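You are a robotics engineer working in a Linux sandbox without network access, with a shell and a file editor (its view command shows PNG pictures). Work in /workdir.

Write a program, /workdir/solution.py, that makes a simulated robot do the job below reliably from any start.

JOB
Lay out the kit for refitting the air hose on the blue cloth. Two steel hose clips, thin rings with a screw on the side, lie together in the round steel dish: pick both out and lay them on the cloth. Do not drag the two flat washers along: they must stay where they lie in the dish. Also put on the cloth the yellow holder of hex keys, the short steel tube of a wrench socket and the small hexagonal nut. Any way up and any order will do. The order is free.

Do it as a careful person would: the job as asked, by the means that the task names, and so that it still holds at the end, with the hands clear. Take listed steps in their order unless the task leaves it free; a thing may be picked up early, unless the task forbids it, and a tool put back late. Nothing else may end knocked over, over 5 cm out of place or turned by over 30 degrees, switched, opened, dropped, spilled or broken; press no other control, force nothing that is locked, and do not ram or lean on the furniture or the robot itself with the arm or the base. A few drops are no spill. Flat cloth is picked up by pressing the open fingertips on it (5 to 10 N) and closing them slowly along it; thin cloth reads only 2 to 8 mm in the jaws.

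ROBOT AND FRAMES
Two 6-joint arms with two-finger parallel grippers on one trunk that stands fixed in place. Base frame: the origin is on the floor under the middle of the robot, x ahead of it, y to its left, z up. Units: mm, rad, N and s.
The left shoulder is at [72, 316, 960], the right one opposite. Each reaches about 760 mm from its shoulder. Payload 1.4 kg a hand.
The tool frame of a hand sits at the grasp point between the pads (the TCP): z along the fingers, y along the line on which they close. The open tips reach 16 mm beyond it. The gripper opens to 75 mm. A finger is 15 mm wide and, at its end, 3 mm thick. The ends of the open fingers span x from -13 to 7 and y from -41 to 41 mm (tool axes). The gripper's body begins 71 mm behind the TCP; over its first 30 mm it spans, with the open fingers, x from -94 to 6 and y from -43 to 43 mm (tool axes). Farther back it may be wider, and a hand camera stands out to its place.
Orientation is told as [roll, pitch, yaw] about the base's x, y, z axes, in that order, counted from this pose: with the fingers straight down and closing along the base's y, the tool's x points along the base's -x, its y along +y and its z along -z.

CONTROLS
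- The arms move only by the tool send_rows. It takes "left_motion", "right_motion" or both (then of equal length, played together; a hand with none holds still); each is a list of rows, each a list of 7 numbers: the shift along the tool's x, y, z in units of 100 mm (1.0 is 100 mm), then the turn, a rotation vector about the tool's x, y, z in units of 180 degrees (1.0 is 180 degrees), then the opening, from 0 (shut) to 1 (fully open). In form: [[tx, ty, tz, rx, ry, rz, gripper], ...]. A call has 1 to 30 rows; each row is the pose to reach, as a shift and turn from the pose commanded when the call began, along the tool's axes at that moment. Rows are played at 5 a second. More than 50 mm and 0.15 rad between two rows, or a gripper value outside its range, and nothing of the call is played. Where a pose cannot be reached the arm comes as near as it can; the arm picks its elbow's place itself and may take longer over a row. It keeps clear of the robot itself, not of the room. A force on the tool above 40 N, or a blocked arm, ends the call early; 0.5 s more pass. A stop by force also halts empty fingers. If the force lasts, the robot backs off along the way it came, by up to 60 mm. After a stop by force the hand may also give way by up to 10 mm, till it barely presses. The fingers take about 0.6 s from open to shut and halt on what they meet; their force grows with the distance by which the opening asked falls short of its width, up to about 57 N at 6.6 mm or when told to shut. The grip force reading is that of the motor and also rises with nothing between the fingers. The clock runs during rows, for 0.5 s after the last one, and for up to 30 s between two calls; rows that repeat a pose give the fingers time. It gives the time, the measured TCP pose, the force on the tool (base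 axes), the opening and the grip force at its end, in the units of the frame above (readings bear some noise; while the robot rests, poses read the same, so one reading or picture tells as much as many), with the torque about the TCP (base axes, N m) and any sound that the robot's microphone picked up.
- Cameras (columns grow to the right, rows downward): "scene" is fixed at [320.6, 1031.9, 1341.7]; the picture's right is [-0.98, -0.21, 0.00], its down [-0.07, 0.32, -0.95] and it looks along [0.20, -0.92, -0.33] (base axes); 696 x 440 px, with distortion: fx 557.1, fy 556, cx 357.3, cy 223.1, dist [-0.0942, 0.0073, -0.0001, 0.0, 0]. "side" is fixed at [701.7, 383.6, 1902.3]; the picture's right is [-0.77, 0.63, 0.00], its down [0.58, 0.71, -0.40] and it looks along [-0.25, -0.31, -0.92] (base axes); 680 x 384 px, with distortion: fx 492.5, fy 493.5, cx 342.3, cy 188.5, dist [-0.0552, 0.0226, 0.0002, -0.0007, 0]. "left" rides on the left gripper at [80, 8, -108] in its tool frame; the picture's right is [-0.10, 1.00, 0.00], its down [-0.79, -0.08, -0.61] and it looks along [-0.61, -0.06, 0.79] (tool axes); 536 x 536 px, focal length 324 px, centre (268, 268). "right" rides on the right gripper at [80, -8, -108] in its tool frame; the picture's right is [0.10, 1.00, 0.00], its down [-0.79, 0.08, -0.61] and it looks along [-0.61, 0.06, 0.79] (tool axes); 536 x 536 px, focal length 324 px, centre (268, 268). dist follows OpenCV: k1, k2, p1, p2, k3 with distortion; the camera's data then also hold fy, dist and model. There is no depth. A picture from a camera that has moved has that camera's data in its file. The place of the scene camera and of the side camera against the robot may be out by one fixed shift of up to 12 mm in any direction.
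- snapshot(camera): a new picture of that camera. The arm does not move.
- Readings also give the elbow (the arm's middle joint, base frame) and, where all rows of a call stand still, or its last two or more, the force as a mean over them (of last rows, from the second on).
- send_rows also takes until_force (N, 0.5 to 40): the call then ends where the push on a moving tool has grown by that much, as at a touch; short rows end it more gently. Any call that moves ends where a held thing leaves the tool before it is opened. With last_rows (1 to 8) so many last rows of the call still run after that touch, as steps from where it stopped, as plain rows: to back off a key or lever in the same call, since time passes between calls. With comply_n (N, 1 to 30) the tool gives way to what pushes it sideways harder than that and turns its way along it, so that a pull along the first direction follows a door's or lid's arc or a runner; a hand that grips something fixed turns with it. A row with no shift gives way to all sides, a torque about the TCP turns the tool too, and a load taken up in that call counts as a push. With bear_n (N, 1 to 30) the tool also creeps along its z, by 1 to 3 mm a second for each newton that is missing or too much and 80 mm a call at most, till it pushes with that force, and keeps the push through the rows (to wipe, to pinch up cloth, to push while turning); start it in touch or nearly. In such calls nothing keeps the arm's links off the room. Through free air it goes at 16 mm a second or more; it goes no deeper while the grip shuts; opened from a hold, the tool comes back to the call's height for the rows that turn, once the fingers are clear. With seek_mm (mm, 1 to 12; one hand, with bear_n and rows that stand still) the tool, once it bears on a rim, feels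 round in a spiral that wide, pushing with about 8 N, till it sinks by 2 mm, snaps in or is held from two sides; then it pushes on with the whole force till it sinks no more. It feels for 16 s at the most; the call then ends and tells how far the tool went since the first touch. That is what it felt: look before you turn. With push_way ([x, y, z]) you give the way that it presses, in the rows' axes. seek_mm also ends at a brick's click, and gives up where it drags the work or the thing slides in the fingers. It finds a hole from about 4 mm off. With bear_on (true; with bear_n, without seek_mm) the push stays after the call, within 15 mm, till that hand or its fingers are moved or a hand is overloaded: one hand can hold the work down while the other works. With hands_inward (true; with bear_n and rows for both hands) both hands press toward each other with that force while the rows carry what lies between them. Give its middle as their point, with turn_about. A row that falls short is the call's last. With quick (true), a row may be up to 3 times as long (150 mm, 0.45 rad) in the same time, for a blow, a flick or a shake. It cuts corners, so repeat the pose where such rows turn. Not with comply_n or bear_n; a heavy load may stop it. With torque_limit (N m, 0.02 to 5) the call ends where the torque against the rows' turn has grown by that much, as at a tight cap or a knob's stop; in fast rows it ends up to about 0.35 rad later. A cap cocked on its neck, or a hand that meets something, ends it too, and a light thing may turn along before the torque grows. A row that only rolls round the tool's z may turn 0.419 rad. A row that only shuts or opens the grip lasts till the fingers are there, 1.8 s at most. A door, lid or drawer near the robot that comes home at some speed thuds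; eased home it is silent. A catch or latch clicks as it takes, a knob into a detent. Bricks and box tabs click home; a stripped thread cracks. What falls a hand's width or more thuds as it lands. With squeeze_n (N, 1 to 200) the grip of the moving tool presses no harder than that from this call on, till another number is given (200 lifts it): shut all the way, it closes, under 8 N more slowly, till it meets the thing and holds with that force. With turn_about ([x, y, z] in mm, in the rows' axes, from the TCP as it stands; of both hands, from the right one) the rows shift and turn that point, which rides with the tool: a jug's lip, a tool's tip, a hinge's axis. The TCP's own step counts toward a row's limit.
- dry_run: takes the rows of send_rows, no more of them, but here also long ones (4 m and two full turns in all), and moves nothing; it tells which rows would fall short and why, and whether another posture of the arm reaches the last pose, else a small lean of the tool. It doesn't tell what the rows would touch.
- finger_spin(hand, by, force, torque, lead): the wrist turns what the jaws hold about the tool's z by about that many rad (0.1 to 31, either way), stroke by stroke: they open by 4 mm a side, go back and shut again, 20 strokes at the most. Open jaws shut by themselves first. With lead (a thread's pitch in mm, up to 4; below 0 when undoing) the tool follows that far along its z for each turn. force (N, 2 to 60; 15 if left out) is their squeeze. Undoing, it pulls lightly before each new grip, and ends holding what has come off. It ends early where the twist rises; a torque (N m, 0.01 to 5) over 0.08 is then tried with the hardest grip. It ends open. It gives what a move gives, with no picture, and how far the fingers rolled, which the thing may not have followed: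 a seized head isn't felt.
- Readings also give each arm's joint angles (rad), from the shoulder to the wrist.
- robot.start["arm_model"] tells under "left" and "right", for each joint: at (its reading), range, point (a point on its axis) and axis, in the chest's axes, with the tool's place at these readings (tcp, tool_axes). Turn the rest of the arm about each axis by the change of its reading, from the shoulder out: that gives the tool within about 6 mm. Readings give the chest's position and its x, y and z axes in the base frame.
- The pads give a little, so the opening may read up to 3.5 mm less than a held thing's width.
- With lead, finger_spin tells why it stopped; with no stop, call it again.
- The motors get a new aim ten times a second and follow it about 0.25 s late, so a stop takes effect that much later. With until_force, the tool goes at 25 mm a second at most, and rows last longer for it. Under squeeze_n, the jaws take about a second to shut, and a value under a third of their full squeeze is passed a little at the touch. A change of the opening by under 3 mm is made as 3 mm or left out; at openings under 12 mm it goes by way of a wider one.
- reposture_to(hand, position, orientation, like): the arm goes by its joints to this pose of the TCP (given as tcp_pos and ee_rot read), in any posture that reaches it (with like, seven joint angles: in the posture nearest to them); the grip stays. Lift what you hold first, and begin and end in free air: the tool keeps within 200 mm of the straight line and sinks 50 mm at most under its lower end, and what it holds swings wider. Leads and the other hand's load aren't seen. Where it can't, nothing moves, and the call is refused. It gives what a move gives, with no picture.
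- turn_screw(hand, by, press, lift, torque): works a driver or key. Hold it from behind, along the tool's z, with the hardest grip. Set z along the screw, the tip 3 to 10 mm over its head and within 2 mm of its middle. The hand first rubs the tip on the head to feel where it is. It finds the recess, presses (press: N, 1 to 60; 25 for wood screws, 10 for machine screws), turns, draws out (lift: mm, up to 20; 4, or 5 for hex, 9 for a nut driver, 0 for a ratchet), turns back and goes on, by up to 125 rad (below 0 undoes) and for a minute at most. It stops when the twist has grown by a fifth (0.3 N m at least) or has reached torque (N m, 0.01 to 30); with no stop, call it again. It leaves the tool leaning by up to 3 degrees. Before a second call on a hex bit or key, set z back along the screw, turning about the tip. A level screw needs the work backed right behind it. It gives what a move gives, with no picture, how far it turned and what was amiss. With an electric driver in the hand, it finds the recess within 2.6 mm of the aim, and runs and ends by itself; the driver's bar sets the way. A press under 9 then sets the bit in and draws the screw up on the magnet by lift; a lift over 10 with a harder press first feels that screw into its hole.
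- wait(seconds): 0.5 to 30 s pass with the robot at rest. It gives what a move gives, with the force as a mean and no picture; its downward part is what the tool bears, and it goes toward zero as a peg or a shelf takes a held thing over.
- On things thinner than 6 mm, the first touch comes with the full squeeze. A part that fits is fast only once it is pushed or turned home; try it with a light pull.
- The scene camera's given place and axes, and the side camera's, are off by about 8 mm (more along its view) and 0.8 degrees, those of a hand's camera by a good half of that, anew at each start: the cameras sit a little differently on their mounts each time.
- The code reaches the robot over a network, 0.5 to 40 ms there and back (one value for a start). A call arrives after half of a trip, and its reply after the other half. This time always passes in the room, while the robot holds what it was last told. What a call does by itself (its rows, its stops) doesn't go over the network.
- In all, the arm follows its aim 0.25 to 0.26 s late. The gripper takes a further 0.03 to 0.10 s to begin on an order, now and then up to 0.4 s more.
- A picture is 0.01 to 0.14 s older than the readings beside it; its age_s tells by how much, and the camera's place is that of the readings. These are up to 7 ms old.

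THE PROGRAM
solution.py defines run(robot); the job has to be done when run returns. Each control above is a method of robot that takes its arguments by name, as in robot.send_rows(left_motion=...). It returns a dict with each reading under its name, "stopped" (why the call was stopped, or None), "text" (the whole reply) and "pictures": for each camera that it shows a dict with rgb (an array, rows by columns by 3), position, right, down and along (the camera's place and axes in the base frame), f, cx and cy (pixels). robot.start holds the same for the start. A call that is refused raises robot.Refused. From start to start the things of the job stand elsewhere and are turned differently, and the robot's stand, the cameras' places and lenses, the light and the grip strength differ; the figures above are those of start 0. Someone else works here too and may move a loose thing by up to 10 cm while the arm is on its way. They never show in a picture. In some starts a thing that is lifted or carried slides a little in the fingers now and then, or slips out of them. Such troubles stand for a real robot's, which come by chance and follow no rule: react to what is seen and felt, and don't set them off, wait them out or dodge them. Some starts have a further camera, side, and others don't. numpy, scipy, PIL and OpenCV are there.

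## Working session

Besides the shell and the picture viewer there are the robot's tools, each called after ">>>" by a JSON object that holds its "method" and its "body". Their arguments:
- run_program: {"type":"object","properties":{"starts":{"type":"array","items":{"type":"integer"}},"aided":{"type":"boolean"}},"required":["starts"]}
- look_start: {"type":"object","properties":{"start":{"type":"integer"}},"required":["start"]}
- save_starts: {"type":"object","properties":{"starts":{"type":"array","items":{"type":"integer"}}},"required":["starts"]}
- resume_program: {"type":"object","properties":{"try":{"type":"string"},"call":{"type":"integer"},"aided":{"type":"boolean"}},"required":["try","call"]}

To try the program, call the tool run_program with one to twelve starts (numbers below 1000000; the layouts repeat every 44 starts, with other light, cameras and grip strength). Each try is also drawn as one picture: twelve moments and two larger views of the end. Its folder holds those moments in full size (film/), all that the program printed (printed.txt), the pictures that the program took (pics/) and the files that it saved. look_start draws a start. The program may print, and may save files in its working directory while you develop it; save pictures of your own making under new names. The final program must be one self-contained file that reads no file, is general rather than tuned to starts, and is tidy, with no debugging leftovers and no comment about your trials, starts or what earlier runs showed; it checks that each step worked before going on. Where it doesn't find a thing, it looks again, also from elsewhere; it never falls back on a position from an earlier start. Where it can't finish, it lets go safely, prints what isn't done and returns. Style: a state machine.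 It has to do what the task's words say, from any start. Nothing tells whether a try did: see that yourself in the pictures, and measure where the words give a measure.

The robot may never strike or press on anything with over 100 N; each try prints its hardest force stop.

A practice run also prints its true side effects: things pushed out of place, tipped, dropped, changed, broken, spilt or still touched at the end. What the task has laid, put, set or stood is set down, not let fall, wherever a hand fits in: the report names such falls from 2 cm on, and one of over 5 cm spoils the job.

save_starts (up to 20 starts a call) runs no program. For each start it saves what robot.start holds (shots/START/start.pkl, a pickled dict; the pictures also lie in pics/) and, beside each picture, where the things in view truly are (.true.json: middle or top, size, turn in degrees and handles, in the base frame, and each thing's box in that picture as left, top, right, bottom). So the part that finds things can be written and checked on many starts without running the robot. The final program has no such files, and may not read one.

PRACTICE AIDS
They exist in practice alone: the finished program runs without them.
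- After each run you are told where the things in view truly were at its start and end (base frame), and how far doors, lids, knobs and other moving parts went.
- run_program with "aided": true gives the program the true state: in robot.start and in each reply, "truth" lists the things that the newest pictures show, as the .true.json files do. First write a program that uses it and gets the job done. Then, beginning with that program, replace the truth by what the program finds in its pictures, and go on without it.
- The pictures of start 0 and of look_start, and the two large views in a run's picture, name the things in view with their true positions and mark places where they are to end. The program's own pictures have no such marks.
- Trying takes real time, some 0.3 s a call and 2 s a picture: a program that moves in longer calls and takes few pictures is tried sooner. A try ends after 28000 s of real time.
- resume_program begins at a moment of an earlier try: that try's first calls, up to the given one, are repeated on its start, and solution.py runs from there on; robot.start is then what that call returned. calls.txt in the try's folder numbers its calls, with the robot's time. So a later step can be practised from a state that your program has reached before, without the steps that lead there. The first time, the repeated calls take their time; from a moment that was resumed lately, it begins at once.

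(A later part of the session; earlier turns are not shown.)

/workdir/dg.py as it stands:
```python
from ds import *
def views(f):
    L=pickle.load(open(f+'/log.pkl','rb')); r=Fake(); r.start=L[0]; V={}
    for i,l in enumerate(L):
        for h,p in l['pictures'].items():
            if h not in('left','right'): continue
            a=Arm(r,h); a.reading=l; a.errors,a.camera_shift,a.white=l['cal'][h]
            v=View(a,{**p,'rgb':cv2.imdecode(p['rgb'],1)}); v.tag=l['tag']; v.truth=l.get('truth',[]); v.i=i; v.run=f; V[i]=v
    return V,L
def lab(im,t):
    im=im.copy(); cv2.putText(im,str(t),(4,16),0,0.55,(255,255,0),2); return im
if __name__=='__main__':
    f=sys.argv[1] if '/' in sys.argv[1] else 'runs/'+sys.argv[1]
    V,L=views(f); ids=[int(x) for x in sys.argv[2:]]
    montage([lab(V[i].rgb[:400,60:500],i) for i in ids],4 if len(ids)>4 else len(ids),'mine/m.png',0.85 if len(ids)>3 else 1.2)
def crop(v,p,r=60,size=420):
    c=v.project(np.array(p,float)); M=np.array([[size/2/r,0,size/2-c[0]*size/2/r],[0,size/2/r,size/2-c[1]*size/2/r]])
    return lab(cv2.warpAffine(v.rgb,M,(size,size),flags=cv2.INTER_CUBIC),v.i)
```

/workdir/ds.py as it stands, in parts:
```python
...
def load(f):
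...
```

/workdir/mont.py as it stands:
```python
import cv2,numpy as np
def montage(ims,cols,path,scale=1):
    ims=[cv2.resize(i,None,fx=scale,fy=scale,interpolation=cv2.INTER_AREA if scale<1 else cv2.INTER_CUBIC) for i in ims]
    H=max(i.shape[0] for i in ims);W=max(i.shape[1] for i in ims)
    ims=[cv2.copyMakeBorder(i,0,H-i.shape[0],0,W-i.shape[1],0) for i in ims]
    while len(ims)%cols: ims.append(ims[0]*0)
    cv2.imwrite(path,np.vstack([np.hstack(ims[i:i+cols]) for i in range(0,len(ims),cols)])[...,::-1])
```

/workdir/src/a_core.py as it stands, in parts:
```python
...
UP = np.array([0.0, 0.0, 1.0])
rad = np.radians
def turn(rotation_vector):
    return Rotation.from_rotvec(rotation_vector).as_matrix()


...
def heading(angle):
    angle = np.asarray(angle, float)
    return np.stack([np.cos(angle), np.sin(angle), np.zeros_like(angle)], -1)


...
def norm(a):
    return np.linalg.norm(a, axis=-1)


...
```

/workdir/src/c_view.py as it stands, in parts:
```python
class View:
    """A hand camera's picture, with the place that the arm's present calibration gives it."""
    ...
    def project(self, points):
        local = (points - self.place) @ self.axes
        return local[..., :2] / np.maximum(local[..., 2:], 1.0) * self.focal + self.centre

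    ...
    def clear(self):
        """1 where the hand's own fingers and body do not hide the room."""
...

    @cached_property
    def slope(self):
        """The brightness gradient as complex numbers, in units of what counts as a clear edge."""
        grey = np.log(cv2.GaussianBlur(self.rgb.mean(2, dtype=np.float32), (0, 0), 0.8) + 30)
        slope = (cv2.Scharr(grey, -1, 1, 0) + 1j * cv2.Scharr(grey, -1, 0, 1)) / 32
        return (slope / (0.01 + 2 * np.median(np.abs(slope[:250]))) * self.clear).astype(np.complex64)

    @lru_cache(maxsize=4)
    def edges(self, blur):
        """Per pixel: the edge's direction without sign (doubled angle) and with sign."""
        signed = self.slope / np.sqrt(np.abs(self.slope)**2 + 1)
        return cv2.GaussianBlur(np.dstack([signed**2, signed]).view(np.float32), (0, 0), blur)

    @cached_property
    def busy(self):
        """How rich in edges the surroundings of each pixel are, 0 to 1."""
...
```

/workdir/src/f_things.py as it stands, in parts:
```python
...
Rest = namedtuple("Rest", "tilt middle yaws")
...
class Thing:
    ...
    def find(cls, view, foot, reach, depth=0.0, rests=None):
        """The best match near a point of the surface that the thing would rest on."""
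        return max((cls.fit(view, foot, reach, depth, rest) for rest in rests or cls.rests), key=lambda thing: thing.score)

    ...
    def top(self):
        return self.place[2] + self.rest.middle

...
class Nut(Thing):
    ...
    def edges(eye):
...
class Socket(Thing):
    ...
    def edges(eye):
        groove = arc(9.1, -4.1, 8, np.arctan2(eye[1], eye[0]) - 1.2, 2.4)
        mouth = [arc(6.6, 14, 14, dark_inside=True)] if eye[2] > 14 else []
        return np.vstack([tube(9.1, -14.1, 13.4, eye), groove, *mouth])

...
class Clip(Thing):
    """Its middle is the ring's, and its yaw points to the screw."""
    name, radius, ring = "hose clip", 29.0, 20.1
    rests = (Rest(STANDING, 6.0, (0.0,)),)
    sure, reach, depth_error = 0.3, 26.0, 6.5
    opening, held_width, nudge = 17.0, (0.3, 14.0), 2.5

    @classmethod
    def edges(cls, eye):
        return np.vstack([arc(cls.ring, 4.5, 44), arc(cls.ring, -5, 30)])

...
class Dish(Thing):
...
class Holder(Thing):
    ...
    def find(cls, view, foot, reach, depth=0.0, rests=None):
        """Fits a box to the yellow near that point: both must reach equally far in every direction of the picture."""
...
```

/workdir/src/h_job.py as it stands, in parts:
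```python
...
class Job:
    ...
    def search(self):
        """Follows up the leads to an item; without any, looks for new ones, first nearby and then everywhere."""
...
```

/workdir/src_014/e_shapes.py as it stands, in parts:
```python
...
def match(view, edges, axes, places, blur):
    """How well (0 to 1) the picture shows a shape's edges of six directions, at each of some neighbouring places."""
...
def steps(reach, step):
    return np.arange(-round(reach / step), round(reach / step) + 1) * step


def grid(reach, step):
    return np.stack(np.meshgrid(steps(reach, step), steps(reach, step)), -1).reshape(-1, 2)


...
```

```bash
cd /workdir; cat ds.py | head -30; cat > t45.py <<'E'
from dg import *
import time
from multiprocessing import Pool
CASES=[('015_start29',182,430),('016_start18',161,171),('016_start20',108,132),('016_start27',90,98),('016_start27',129,133),('016_start27',166,180),('016_start28',77,89),('016_start28',117,141),('016_start31',95,103),('016_start31',133,147)]
D=[]
for f,a,b in CASES:
    V,L=views('runs/'+f)
    for i,v in V.items():
        T=v.truth; C=[t for t in T if t['name']=='hose clip']; dd=[t for t in T if 'dish' in t['name']]
        if a<=i<=b and dd and norm(v.place-dd[0]['centre'])<340 and v.width>70:
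            d=Dish.find(v,np.r_[dd[0]['centre'][:2],880],30,14)
            if d.score<0.3: continue
            off=d.place-dd[0]['centre']
            v2=View.__new__(View); v2.__dict__={k:x for k,x in v.__dict__.items() if k not in('slope','clear','busy')}; v2.arm=None
            D.append((f,i,v2,d,[(t['centre']+off,t['tilt'],t['yaw']) for t in C if norm((t['centre']-np.array(dd[0]['centre']))[:2])<80]))
print(len(D),[(f[-2:],i) for f,i,*_ in D]); pickle.dump(D,open('mine/tilted.pkl','wb'))
E
python3 t45.py
```

```text
import pickle,glob,sys,os
for f in ['a_core','b_arm','c_view','d_cloth','e_shapes','f_things','g_plan','h_job']:
    if os.path.exists(f'src/{f}.py'): exec(open(f'src/{f}.py').read())
from mont import montage
np.set_printoptions(precision=1,suppress=True,linewidth=200)
class Fake: pass
def load(f):
    L=pickle.load(open(f+'/log.pkl','rb')); r=Fake(); r.start=L[0]
    A={h:Arm(r,h) for h in('left','right')}; V=[]; T=[]
    for i,l in enumerate(L):
        for h,p in l['pictures'].items():
            if h not in A: continue
            A[h].reading=l; v=View(A[h],{**p,'rgb':cv2.imdecode(p['rgb'],1)}); v.tag=l['tag']; v.truth=l.get('truth',[]); v.i=i; v.run=f; V.append(v)
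        if l['tag']=='until4':
            h='left' if 'left_motion' in l['kw'] else 'right'; A[h].reading=l; T.append((h,A[h].read_pose()))
    return A,V,T,L
RUNS=sorted(glob.glob('runs/00[67]_*'))
def prep(f):
    A,V,T,L=load(f)
    for h in A:
        vs=[v for v in V if v.arm.side==h and v.tag=='survey']
        t,s=find_fingertips(vs); A[h].camera_shift=camera_shift(vs[0],t); A[h].white=white_point(vs)
    for v in V: v.locate()
    return A,V,T,L
def cal(f):
    A,V,T,L=prep(f); c=calibrate(list(A.values()),[v for v in V if v.tag in('survey','cloth')])
    for v in V: v.locate()
    return A,V,L,c
def draw(im,v,edges,tilt,place,yaw,col=(255,0,0),S=1,o=(0,0)):
    axes=turn(UP*yaw)@tilt; s=edges((v.place-place)@axes)
79 [('29', 182), ('29', 184), ('29', 186), ('29', 188), ('29', 190), ('29', 192), ('29', 194), ('29', 198), ('29', 200), ('29', 224), ('29', 228), ('29', 236), ('29', 247), ('29', 264), ('29', 269), ('29', 279), ('29', 292), ('29', 298), ('29', 300), ('29', 302), ('29', 353), ('29', 355), ('29', 357), ('29', 422), ('29', 424), ('29', 427), ('18', 163), ('18', 165), ('18', 167), ('18', 170), ('20', 108), ('20', 110), ('20', 112), ('20', 114), ('20', 116), ('20', 118), ('20', 124), ('20', 126), ('20', 128), ('20', 131), ('27', 90), ('27', 92), ('27', 94), ('27', 96), ('27', 98), ('27', 129), ('27', 131), ('27', 133), ('27', 166), ('27', 168), ('27', 170), ('27', 172), ('27', 174), ('27', 176), ('27', 179), ('28', 77), ('28', 79), ('28', 81), ('28', 83), ('28', 86), ('28', 89), ('28', 117), ('28', 121), ('28', 125), ('28', 129), ('28', 135), ('28', 140), ('31', 95), ('31', 97), ('31', 99), ('31', 101), ('31', 103), ('31', 133), ('31', 135), ('31', 137), ('31', 139), ('31', 141), ('31', 143), ('31', 146)]
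```

```bash
cd /workdir; cat > t46.py <<'E'
from dg import *
import time
from multiprocessing import Pool
D=pickle.load(open('mine/tilted.pkl','rb'))
RESTS=[Rest(turn([0,t,0]),20.1*np.sin(t)+5*np.cos(t)+0.7,rad(np.arange(0,360 if t<1.5 else 180,15)) if t else (0.,)) for t in rad([0,18,36,54,72,90])]
def w(k):
    f,i,v,d,C=D[k]; t0=time.time(); R=[]
    for x,y in grid(60,30):
        if np.hypot(x,y)>68: continue
        for n,r in enumerate(RESTS):
            s,p,yaw=search(v,Clip.edges,r.tilt,d.floor+[x,y,r.middle],16,r.yaws,0)
            m=match(v,Clip.edges,turn(UP*yaw)@r.tilt,p[None],0.7)[0]
            if norm((p-d.place)[:2])<66: R.append((s,m.mean(),p,yaw,n))
    return R,time.time()-t0
if __name__=='__main__':
    ks=[k for k,e in enumerate(D) if (e[0][-2:],e[1]) in [('29',184),('29',188),('29',194),('29',427),('18',163),('18',167),('18',170),('20',114),('20',131),('27',94),('27',133),('27',172),('27',179),('28',83),('28',125),('28',140),('31',99),('31',139),('31',146),('31',135)]]
    RR=Pool(2).map(w,ks); ims=[]
    pickle.dump((ks,RR),open('mine/tilted_r.pkl','wb'))
    for k,(R,t) in zip(ks,RR):
        f,i,v,d,C=D[k]; R.sort(key=lambda r:-(r[0]+r[1])); top=[]
        for r in R:
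            if all(norm(v.project(r[2])-v.project(q[2]))>14 for q in top): top.append(r)
        im=crop(v,d.floor+[0,-20,12],100,320); c=v.project(d.floor+[0,-20,12])
        for r,col in zip(top[:2],((255,0,0),(0,255,0))):
            e=Clip.edges(None)[:,:3]@(turn(UP*r[3])@RESTS[r[4]].tilt).T+r[2]
            for q in (v.project(e)-c)*1.6+160: cv2.circle(im,tuple(int(x) for x in q),1,col,-1)
        ims.append(im)
        print(f[-2:],i,'true',[c[1] for c in C],' '.join(f"[{r[0]:.2f}/{r[1]:.2f} t{18*r[4]} e{min(norm((r[2]-c[0])[:2]) for c in C):.0f}]" for r in top[:3]),f'{t:.0f}s')
    montage(ims,5,'mine/m.png',1.0)
E
python3 t46.py
```

```text
29 184 true [91] [0.36/0.43 t36 e33] [0.32/0.39 t36 e12] [0.33/0.37 t36 e30] 18s
29 188 true [91] [0.35/0.40 t36 e36] [0.29/0.32 t18 e31] [0.29/0.32 t18 e14] 17s
29 194 true [91] [0.36/0.42 t72 e13] [0.32/0.35 t18 e32] [0.23/0.35 t18 e38] 16s
29 427 true [91] [0.46/0.49 t90 e4] [0.35/0.48 t18 e75] [0.30/0.36 t18 e28] 18s
18 163 true [59] [0.30/0.39 t36 e56] [0.29/0.34 t36 e57] [0.27/0.30 t72 e95] 17s
18 167 true [59] [0.28/0.38 t72 e15] [0.27/0.33 t18 e56] [0.24/0.31 t36 e45] 17s
18 170 true [59] [0.48/0.51 t72 e2] [0.34/0.44 t18 e78] [0.37/0.40 t36 e73] 17s
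20 114 true [0, 91] [0.46/0.48 t36 e49] [0.40/0.46 t36 e33] [0.36/0.40 t54 e14] 18s
20 131 true [0, 91] [0.51/0.54 t36 e33] [0.49/0.56 t0 e4] [0.43/0.52 t36 e26] 17s
27 94 true [0, 165] [0.48/0.54 t90 e9] [0.42/0.43 t36 e42] [0.40/0.44 t36 e32] 10s
27 133 true [6, 91] [0.51/0.56 t90 e5] [0.42/0.45 t36 e33] [0.28/0.34 t0 e3] 19s
27 172 true [23, 3] [0.38/0.42 t0 e7] [0.30/0.35 t72 e18] [0.28/0.33 t36 e12] 17s
27 179 true [23, 3] [0.59/0.69 t0 e5] [0.41/0.44 t72 e39] [0.39/0.44 t36 e22] 17s
28 83 true [0, 165] [0.47/0.49 t90 e8] [0.34/0.37 t36 e25] [0.32/0.38 t18 e3] 16s
28 125 true [0, 69] [0.51/0.53 t36 e43] [0.44/0.47 t36 e40] [0.41/0.48 t54 e26] 9s
28 140 true [0, 69] [0.57/0.62 t0 e4] [0.43/0.48 t36 e18] [0.38/0.51 t18 e58] 16s
31 99 true [0, 91] [0.58/0.62 t36 e39] [0.41/0.49 t36 e49] [0.33/0.45 t36 e48] 10s
31 135 true [0, 91] [0.35/0.42 t36 e22] [0.26/0.40 t18 e15] [0.28/0.37 t18 e1] 16s
31 139 true [0, 91] [0.38/0.43 t36 e23] [0.22/0.37 t72 e25] [0.28/0.31 t0 e17] 11s
31 146 true [0, 91] [0.56/0.60 t0 e5] [0.34/0.39 t36 e26] [0.28/0.40 t18 e49] 7s
```

View /workdir/mine/m.png

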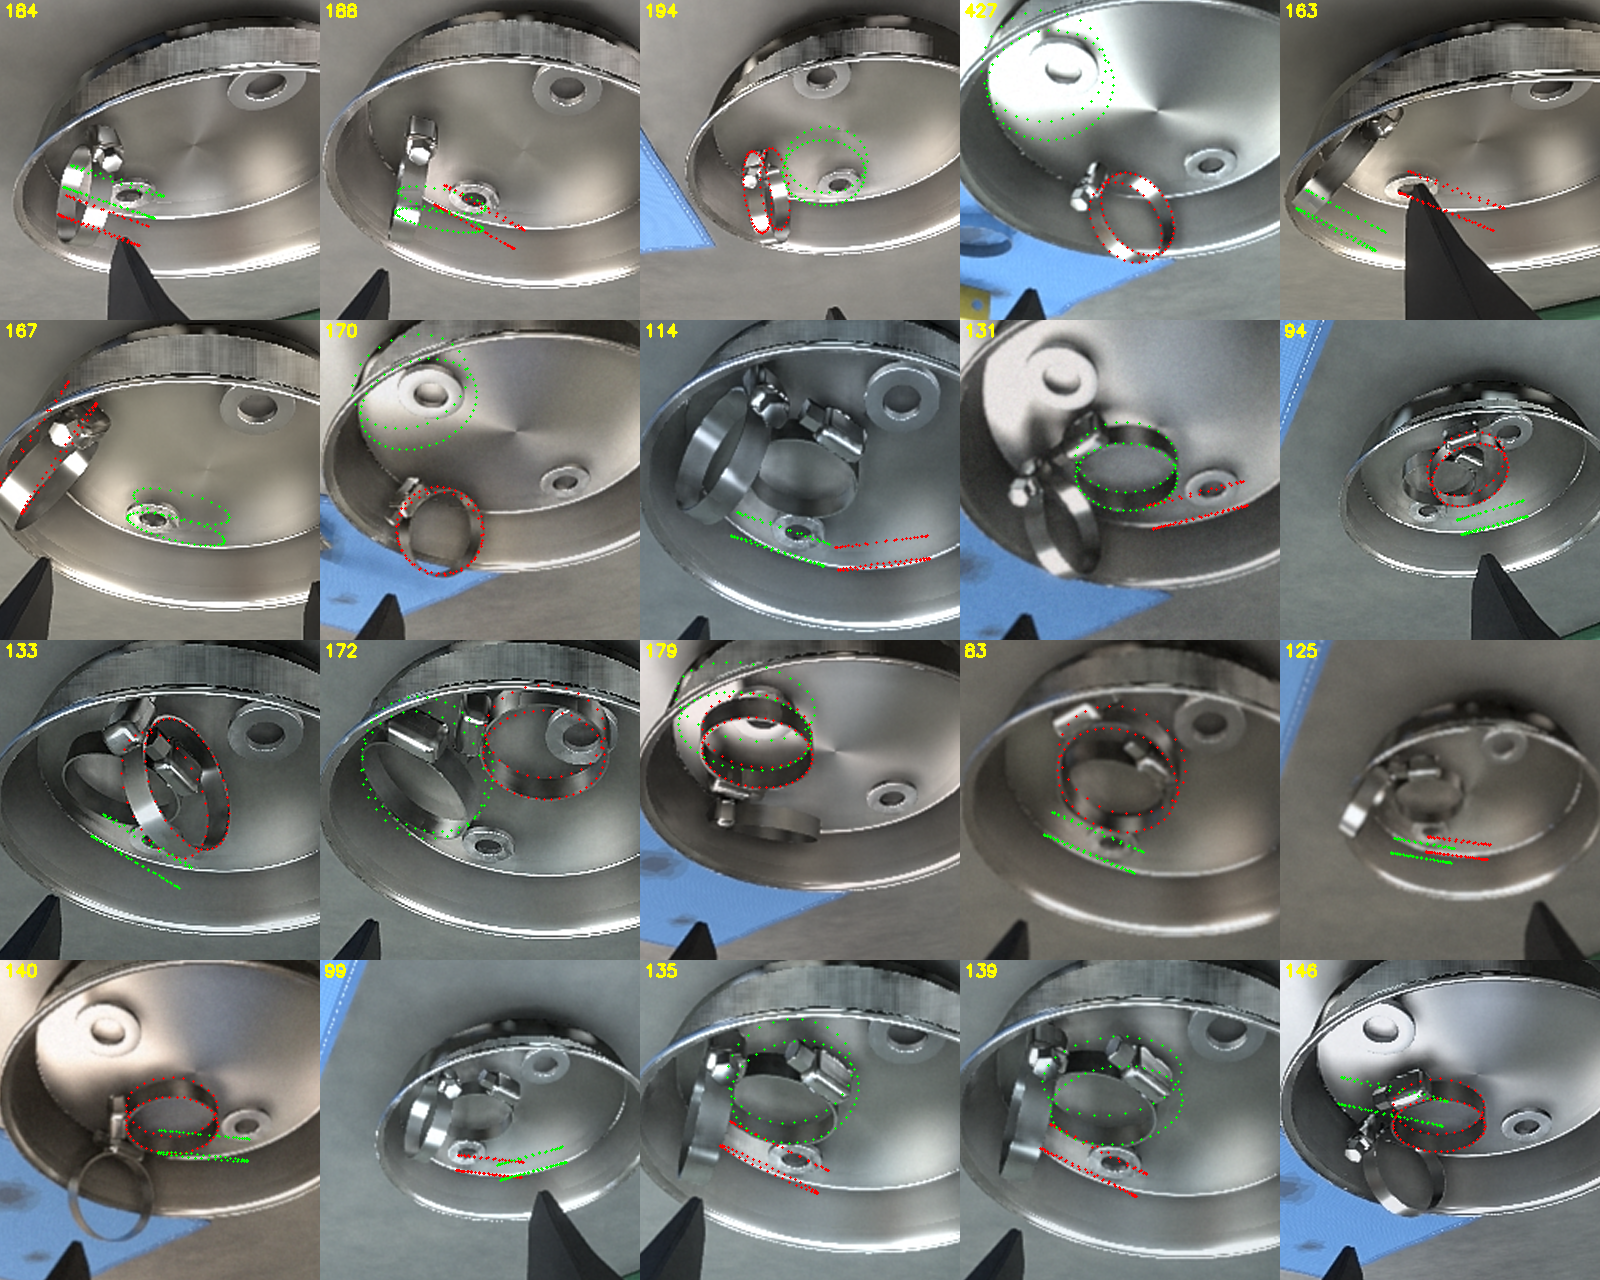

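```bash
cd /workdir; sed -i 's/@lru_cache(maxsize=4)/@lru_cache(maxsize=9)/' src/c_view.py; cat > t47.py <<'E'
from dg import *
import time,copy
from multiprocessing import Pool
D=pickle.load(open('mine/tilted.pkl','rb')); IX={(e[0][-2:],e[1]):e for e in D}
def search_tilted(views, edges, starts, spread):
    def scores(slant, places, blur):
        return np.mean([match(view, edges, turn([*slant, 0]), places, blur).mean(1) for view in views], axis=0)
    def best(slants, places, blur):
        table = np.array([scores(s, places, blur) for s in slants]); k, n = np.unravel_index(table.argmax(), table.shape)
        return table[k, n], places[n], slants[k]
    cube = np.array(list(product(steps(2, 1), repeat=3)))
    first = sorted((best([slant], places, 4.0) for slant, places in starts), key=lambda f: -f[0])
    out=[]
    for _, place, slant in first[:30]:
        for step, blur in ((1.5, 2.5), (0.8, 1.3), (0.5, 1.3)):
            score, place, slant = best(slant + grid(1, 1) * step / 12, place + cube * step, blur)
        m=np.array([match(view, edges, turn([*slant, 0]), place[None], 1.3)[0] for view in views])
        out.append((score, m.mean(0).min(), m.mean(1).min(), place, slant))
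    return sorted(out,key=lambda f:-f[0])
SETS=[('29',188,194,427),('29',184,188,194),('18',163,167,170),('18',163,165,167),('20',110,114,131),('20',108,114,112),('27',92,94,98),('27',129,131,133),('27',168,172,179),('28',79,83,89),('28',121,125,140),('31',97,99,103),('31',135,139,146)]
def w(a):
    S,reg=a; E=[IX[S[0],i] for i in S[1:]]; d0=E[0][3]; vs=[]
    for e in E:
        v=copy.copy(e[2]); v.place=v.place+(d0.place-e[3].place)*reg; vs.append(v)
    t0=time.time(); starts=[]
    spots=np.array([[x,y,0] for x,y in grid(64,4) if np.hypot(x,y)<64])
    for slant in grid(np.pi/2,np.pi/10):
        t=norm(slant)
        if t<1.65: starts.append((slant,np.vstack([d0.floor+spots+UP*(20*np.sin(t)+5*np.cos(t)+z) for z in(5,1,9)][::1])))
    starts=[(s,np.vstack([p[:len(p)//2],[p.mean(0)],p[len(p)//2:]])) for s,p in starts]
    R=search_tilted(vs,lambda eye:Clip.edges(eye)[::2],starts,0)
    top=[]
    for r in R:
        if all(norm(r[3]-q[3])>10 for q in top): top.append(r)
    return top[:3],time.time()-t0
if __name__=='__main__':
    reg=int(sys.argv[1]); RR=Pool(2).map(w,[(S,reg) for S in SETS]); ims=[]
    for S,(top,t) in zip(SETS,RR):
        f,i,v,d,C=IX[S[0],S[1]]
        print(S,'true',[c[1] for c in C],' '.join(f"[{r[0]:.2f}/{r[1]:.2f}/{r[2]:.2f} t{np.degrees(norm(r[4])):.0f} e{min(norm((r[3]-c[0])) for c in C):.0f}]" for r in top),f'{t:.0f}s')
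        im=crop(v,d.floor+[0,-20,12],100,320); c=v.project(d.floor+[0,-20,12])
        for r,col in zip(top[:len(C)],((255,0,0),(0,255,0))):
            e=Clip.edges(None)[:,:3]@turn([*r[4],0]).T+r[3]
            for q in (v.project(e)-c)*1.6+160: cv2.circle(im,tuple(int(x) for x in q),1,col,-1)
        ims.append(im)
    montage(ims,5,'mine/m.png',0.9)
E
python3 t47.py 1
```

```text
('29', 188, 194, 427) true [91] [0.45/0.35/0.40 t27 e41] [0.42/0.35/0.31 t26 e48] [0.39/0.21/0.19 t24 e81] 5s
('29', 184, 188, 194) true [91] [0.44/0.27/0.32 t23 e87] [0.42/0.20/0.30 t29 e40] [0.41/0.30/0.38 t29 e44] 5s
('18', 163, 167, 170) true [59] [0.44/0.38/0.31 t25 e73] [0.36/0.31/0.29 t57 e3] [0.30/0.25/0.16 t23 e107] 5s
('18', 163, 165, 167) true [59] [0.41/0.22/0.26 t28 e67] [0.40/0.15/0.34 t23 e88] [0.38/0.10/0.25 t24 e117] 5s
('20', 110, 114, 131) true [0, 91] [0.47/0.37/0.43 t31 e66] [0.41/0.26/0.24 t27 e76] [0.37/0.10/0.28 t31 e63] 5s
('20', 108, 114, 112) true [0, 91] [0.46/0.30/0.30 t35 e53] [0.42/0.24/0.24 t34 e75] [0.40/0.29/0.29 t36 e74] 5s
('27', 92, 94, 98) true [0, 165] [0.47/0.35/0.38 t25 e84] [0.42/0.17/0.29 t29 e67] [0.38/0.33/0.35 t18 e8] 5s
('27', 129, 131, 133) true [6, 91] [0.42/0.22/0.30 t31 e42] [0.40/0.28/0.12 t28 e71] [0.36/0.34/0.00 t26 e90] 5s
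('27', 168, 172, 179) true [23, 3] [0.44/0.37/0.44 t25 e78] [0.44/0.42/0.32 t0 e6] [0.37/0.23/0.25 t26 e87] 5s
('28', 79, 83, 89) true [0, 165] [0.64/0.57/0.60 t24 e85] [0.59/0.43/0.53 t26 e75] [0.42/0.40/0.38 t18 e3] 5s
('28', 121, 125, 140) true [0, 69] [0.53/0.49/0.06 t33 e88] [0.53/0.32/0.31 t31 e81] [0.49/0.27/0.37 t34 e70] 5s
('31', 97, 99, 103) true [0, 91] [0.43/0.23/0.31 t27 e76] [0.39/0.25/0.27 t25 e90] [0.28/0.08/0.20 t32 e56] 5s
('31', 135, 139, 146) true [0, 91] [0.46/0.37/0.42 t28 e68] [0.39/0.37/0.10 t25 e87] [0.39/0.30/0.31 t25 e69] 3s
```

```bash
cd /workdir; python3 - <<'E'
s=open('t47.py').read()
s=s.replace("""        return np.mean([match(view, edges, turn([*slant, 0]), places, blur).mean(1) for view in views], axis=0)""","""        axes=turn([*slant, 0])
        W=[np.minimum(1,np.abs((v.place-places)@axes[:,2])/norm(v.place-places)/OPEN) for v in views]
        return np.sum([w*match(view, edges, axes, places, blur).mean(1) for w,view in zip(W,views)], axis=0)/np.maximum(np.sum(W,0),2.2)""")
s=s.replace("def search_tilted","OPEN=float(sys.argv[2]); MASK=int(sys.argv[3])\ndef search_tilted")
s=s.replace("vs.append(v)","""vs.append(v)
        if MASK:
            m=v.clear.copy()
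            for r,z in ((74,20),(62.7,-7)): cv2.polylines(m,[np.round(v.project(v.place-e[2].place+e[3].place+heading(rad(np.arange(0,360,5)))*r+UP*z)).astype(np.int32)],True,0,MASK)
            v.clear=m""")
open('t47.py','w').write(s)
E
python3 t47.py 1 0.4 0;  python3 t47.py 1 0.4 5
```

```text
('29', 188, 194, 427) true [91] [0.24/0.14/0.09 t39 e89] [0.24/0.15/0.14 t101 e99] [0.23/0.11/0.15 t5 e41] 5s
('29', 184, 188, 194) true [91] [0.24/0.18/0.20 t29 e81] [0.23/0.13/0.21 t58 e49] [0.22/0.15/0.16 t3 e33] 5s
('18', 163, 167, 170) true [59] [0.29/0.32/0.24 t55 e3] [0.25/0.17/0.16 t12 e78] [0.25/0.19/0.17 t55 e11] 5s
('18', 163, 165, 167) true [59] [0.25/0.23/0.19 t22 e43] [0.23/0.07/0.22 t27 e74] [0.23/0.06/0.19 t24 e60] 5s
('20', 110, 114, 131) true [0, 91] [0.33/0.25/0.24 t2 e4] [0.30/0.27/0.27 t89 e4] [0.24/0.21/0.24 t53 e21] 5s
('20', 108, 114, 112) true [0, 91] [0.33/0.23/0.29 t89 e4] [0.29/0.22/0.23 t73 e14] [0.21/0.13/0.14 t20 e11] 6s
('27', 92, 94, 98) true [0, 165] [0.38/0.33/0.35 t18 e8] [0.31/0.26/0.19 t74 e6] [0.28/0.21/0.22 t106 e18] 5s
('27', 129, 131, 133) true [6, 91] [0.36/0.30/0.26 t9 e4] [0.29/0.17/0.00 t88 e24] [0.28/0.23/0.09 t8 e10] 5s
('27', 168, 172, 179) true [23, 3] [0.44/0.42/0.32 t0 e6] [0.36/0.32/0.29 t28 e9] [0.30/0.21/0.08 t33 e19] 6s
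('28', 79, 83, 89) true [0, 165] [0.42/0.40/0.38 t18 e3] [0.41/0.32/0.40 t50 e10] [0.38/0.26/0.37 t61 e25] 6s
('28', 121, 125, 140) true [0, 69] [0.36/0.12/-0.17 t77 e19] [0.32/0.24/0.25 t17 e47] [0.30/0.16/0.24 t42 e54] 6s
('31', 97, 99, 103) true [0, 91] [0.27/0.02/0.23 t31 e48] [0.24/0.19/0.18 t82 e12] [0.23/0.03/0.17 t47 e89] 6s
('31', 135, 139, 146) true [0, 91] [0.34/0.22/0.30 t9 e5] [0.31/0.26/0.27 t55 e45] [0.27/0.12/0.01 t94 e39] 3s
('29', 188, 194, 427) true [91] [0.27/0.15/0.11 t15 e70] [0.25/0.15/0.01 t57 e94] [0.23/0.15/0.03 t70 e86] 5s
('29', 184, 188, 194) true [91] [0.24/0.19/0.19 t14 e78] [0.23/0.14/0.21 t28 e73] [0.23/0.16/0.12 t57 e82] 5s
('18', 163, 167, 170) true [59] [0.29/0.32/0.23 t55 e3] [0.25/0.16/0.06 t56 e10] [0.22/0.15/0.12 t11 e76] 5s
('18', 163, 165, 167) true [59] [0.23/0.10/0.19 t28 e68] [0.22/0.10/0.19 t19 e68] [0.21/0.05/0.20 t41 e63] 5s
('20', 110, 114, 131) true [0, 91] [0.33/0.25/0.24 t2 e4] [0.31/0.25/0.24 t90 e4] [0.28/0.17/0.17 t86 e57] 5s
('20', 108, 114, 112) true [0, 91] [0.31/0.22/0.25 t89 e4] [0.25/0.18/0.00 t38 e48] [0.23/0.15/0.00 t52 e54] 5s
('27', 92, 94, 98) true [0, 165] [0.38/0.33/0.35 t18 e8] [0.30/0.26/0.19 t94 e5] [0.25/0.19/0.21 t77 e18] 5s
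('27', 129, 131, 133) true [6, 91] [0.38/0.31/0.29 t8 e4] [0.34/0.27/-0.04 t90 e5] [0.30/0.16/0.00 t89 e29] 6s
('27', 168, 172, 179) true [23, 3] [0.43/0.42/0.31 t0 e6] [0.29/0.17/0.14 t34 e8] [0.28/0.14/0.05 t53 e42] 5s
('28', 79, 83, 89) true [0, 165] [0.43/0.42/0.40 t17 e4] [0.41/0.38/0.31 t92 e9] [0.35/0.25/0.29 t52 e17] 6s
('28', 121, 125, 140) true [0, 69] [0.36/0.12/-0.17 t77 e20] [0.33/0.20/0.29 t14 e49] [0.33/0.21/0.18 t39 e41] 5s
('31', 97, 99, 103) true [0, 91] [0.31/0.11/0.26 t33 e47] [0.31/0.13/0.24 t81 e56] [0.24/0.08/0.19 t92 e61] 6s
('31', 135, 139, 146) true [0, 91] [0.32/0.25/0.28 t56 e45] [0.29/0.25/0.24 t10 e7] [0.27/0.14/0.26 t11 e48] 3s
```

```bash
cd /workdir; python3 - <<'E'
s=open('t47.py').read()
s=s.replace("def search_tilted","""@lru_cache(maxsize=9)
def thin(self, blur):
    signed = self.slope / np.sqrt(np.abs(self.slope)**2 + 1)
    g=np.clip(self.slope.view(np.float32).reshape(*self.slope.shape,2)*100,-3e4,3e4).astype(np.int16)
    ridge=cv2.Canny(g[...,0].copy(),g[...,1].copy(),40,80,L2gradient=True)>0
    f=cv2.GaussianBlur((np.dstack([signed**2, signed])*ridge[...,None]).view(np.float32), (0, 0), blur)*blur*2.5
    return f/np.maximum(1,norm(f[...,:2]))[...,None]
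View.edges=thin
def search_tilted""",1)
s=s.replace("places, 4.0)","places, float(sys.argv[4]))")
open('t47.py','w').write(s)
E
python3 t47.py 1 0.4 0 3;  python3 t47.py 1 0.4 5 3
```

```text
('29', 188, 194, 427) true [91] [0.31/0.18/-0.12 t88 e5] [0.27/0.21/0.21 t35 e16] [0.25/0.13/0.12 t43 e84] 6s
('29', 184, 188, 194) true [91] [0.29/0.12/0.21 t27 e81] [0.28/0.25/0.17 t69 e12] [0.28/0.20/0.25 t69 e50] 6s
('18', 163, 167, 170) true [59] [0.43/0.36/0.29 t56 e4] [0.33/0.25/0.22 t42 e8] [0.29/0.09/-0.21 t61 e82] 6s
('18', 163, 165, 167) true [59] [0.31/0.23/0.25 t64 e82] [0.30/0.15/0.27 t26 e62] [0.30/0.21/0.20 t43 e84] 5s
('20', 110, 114, 131) true [0, 91] [0.43/0.36/0.37 t90 e4] [0.40/0.34/0.29 t0 e4] [0.28/0.24/0.25 t18 e7] 6s
('20', 108, 114, 112) true [0, 91] [0.48/0.37/0.44 t89 e4] [0.38/0.26/0.32 t80 e16] [0.36/0.33/0.33 t4 e9] 6s
('27', 92, 94, 98) true [0, 165] [0.55/0.46/0.53 t16 e7] [0.39/0.36/0.26 t83 e6] [0.32/0.31/0.22 t102 e19] 6s
('27', 129, 131, 133) true [6, 91] [0.51/0.42/0.04 t90 e5] [0.45/0.38/0.31 t8 e4] [0.39/0.24/0.00 t88 e23] 6s
('27', 168, 172, 179) true [23, 3] [0.58/0.56/0.36 t0 e5] [0.50/0.35/0.24 t28 e8] [0.40/0.26/0.07 t81 e17] 5s
('28', 79, 83, 89) true [0, 165] [0.56/0.52/0.53 t17 e5] [0.48/0.45/0.30 t93 e10] 6s
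('28', 121, 125, 140) true [0, 69] [0.47/0.37/0.42 t4 e4] [0.41/0.17/-0.12 t75 e20] [0.37/0.33/0.17 t51 e5] 6s
('31', 97, 99, 103) true [0, 91] [0.35/0.24/0.24 t0 e7] [0.34/0.30/0.21 t86 e16] [0.32/0.08/0.23 t29 e56] 6s
('31', 135, 139, 146) true [0, 91] [0.39/0.31/0.29 t1 e4] [0.33/0.14/-0.03 t78 e12] [0.32/0.15/-0.11 t80 e44] 4s
('29', 188, 194, 427) true [91] [0.34/0.20/0.15 t89 e4] [0.26/0.20/0.17 t34 e23] [0.25/0.15/0.16 t68 e100] 6s
('29', 184, 188, 194) true [91] [0.26/0.22/0.16 t38 e8] [0.26/0.21/0.24 t64 e41] [0.26/0.04/0.24 t15 e42] 5s
('18', 163, 167, 170) true [59] [0.45/0.31/0.21 t54 e4] [0.35/0.26/0.10 t48 e14] [0.27/0.13/0.06 t23 e78] 6s
('18', 163, 165, 167) true [59] [0.25/0.06/0.24 t29 e78] [0.25/0.15/0.17 t16 e78] [0.24/0.17/0.19 t80 e107] 6s
('20', 110, 114, 131) true [0, 91] [0.44/0.40/0.34 t90 e4] [0.40/0.34/0.29 t0 e4] [0.28/0.25/0.25 t20 e7] 5s
('20', 108, 114, 112) true [0, 91] [0.48/0.32/0.46 t89 e3] [0.37/0.33/0.33 t4 e9] [0.35/0.26/0.24 t88 e12] 6s
('27', 92, 94, 98) true [0, 165] [0.55/0.46/0.53 t16 e7] [0.43/0.40/0.27 t90 e7] 5s
('27', 129, 131, 133) true [6, 91] [0.49/0.34/-0.01 t91 e5] [0.47/0.38/0.37 t7 e5] [0.42/0.22/0.00 t85 e28] 5s
('27', 168, 172, 179) true [23, 3] [0.58/0.55/0.35 t0 e5] [0.45/0.32/0.26 t28 e9] [0.42/0.28/0.07 t81 e18] 6s
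('28', 79, 83, 89) true [0, 165] [0.57/0.53/0.53 t17 e5] [0.49/0.46/0.32 t92 e11] 6s
('28', 121, 125, 140) true [0, 69] [0.47/0.37/0.42 t4 e4] [0.43/0.33/0.09 t66 e4] [0.41/0.17/-0.11 t75 e20] 5s
('31', 97, 99, 103) true [0, 91] [0.31/0.12/0.24 t30 e53] [0.30/0.10/0.24 t13 e36] [0.29/0.10/0.27 t77 e57] 5s
('31', 135, 139, 146) true [0, 91] [0.40/0.29/0.30 t2 e5] [0.33/0.31/0.26 t61 e43] [0.33/0.23/0.32 t24 e10] 3s
```

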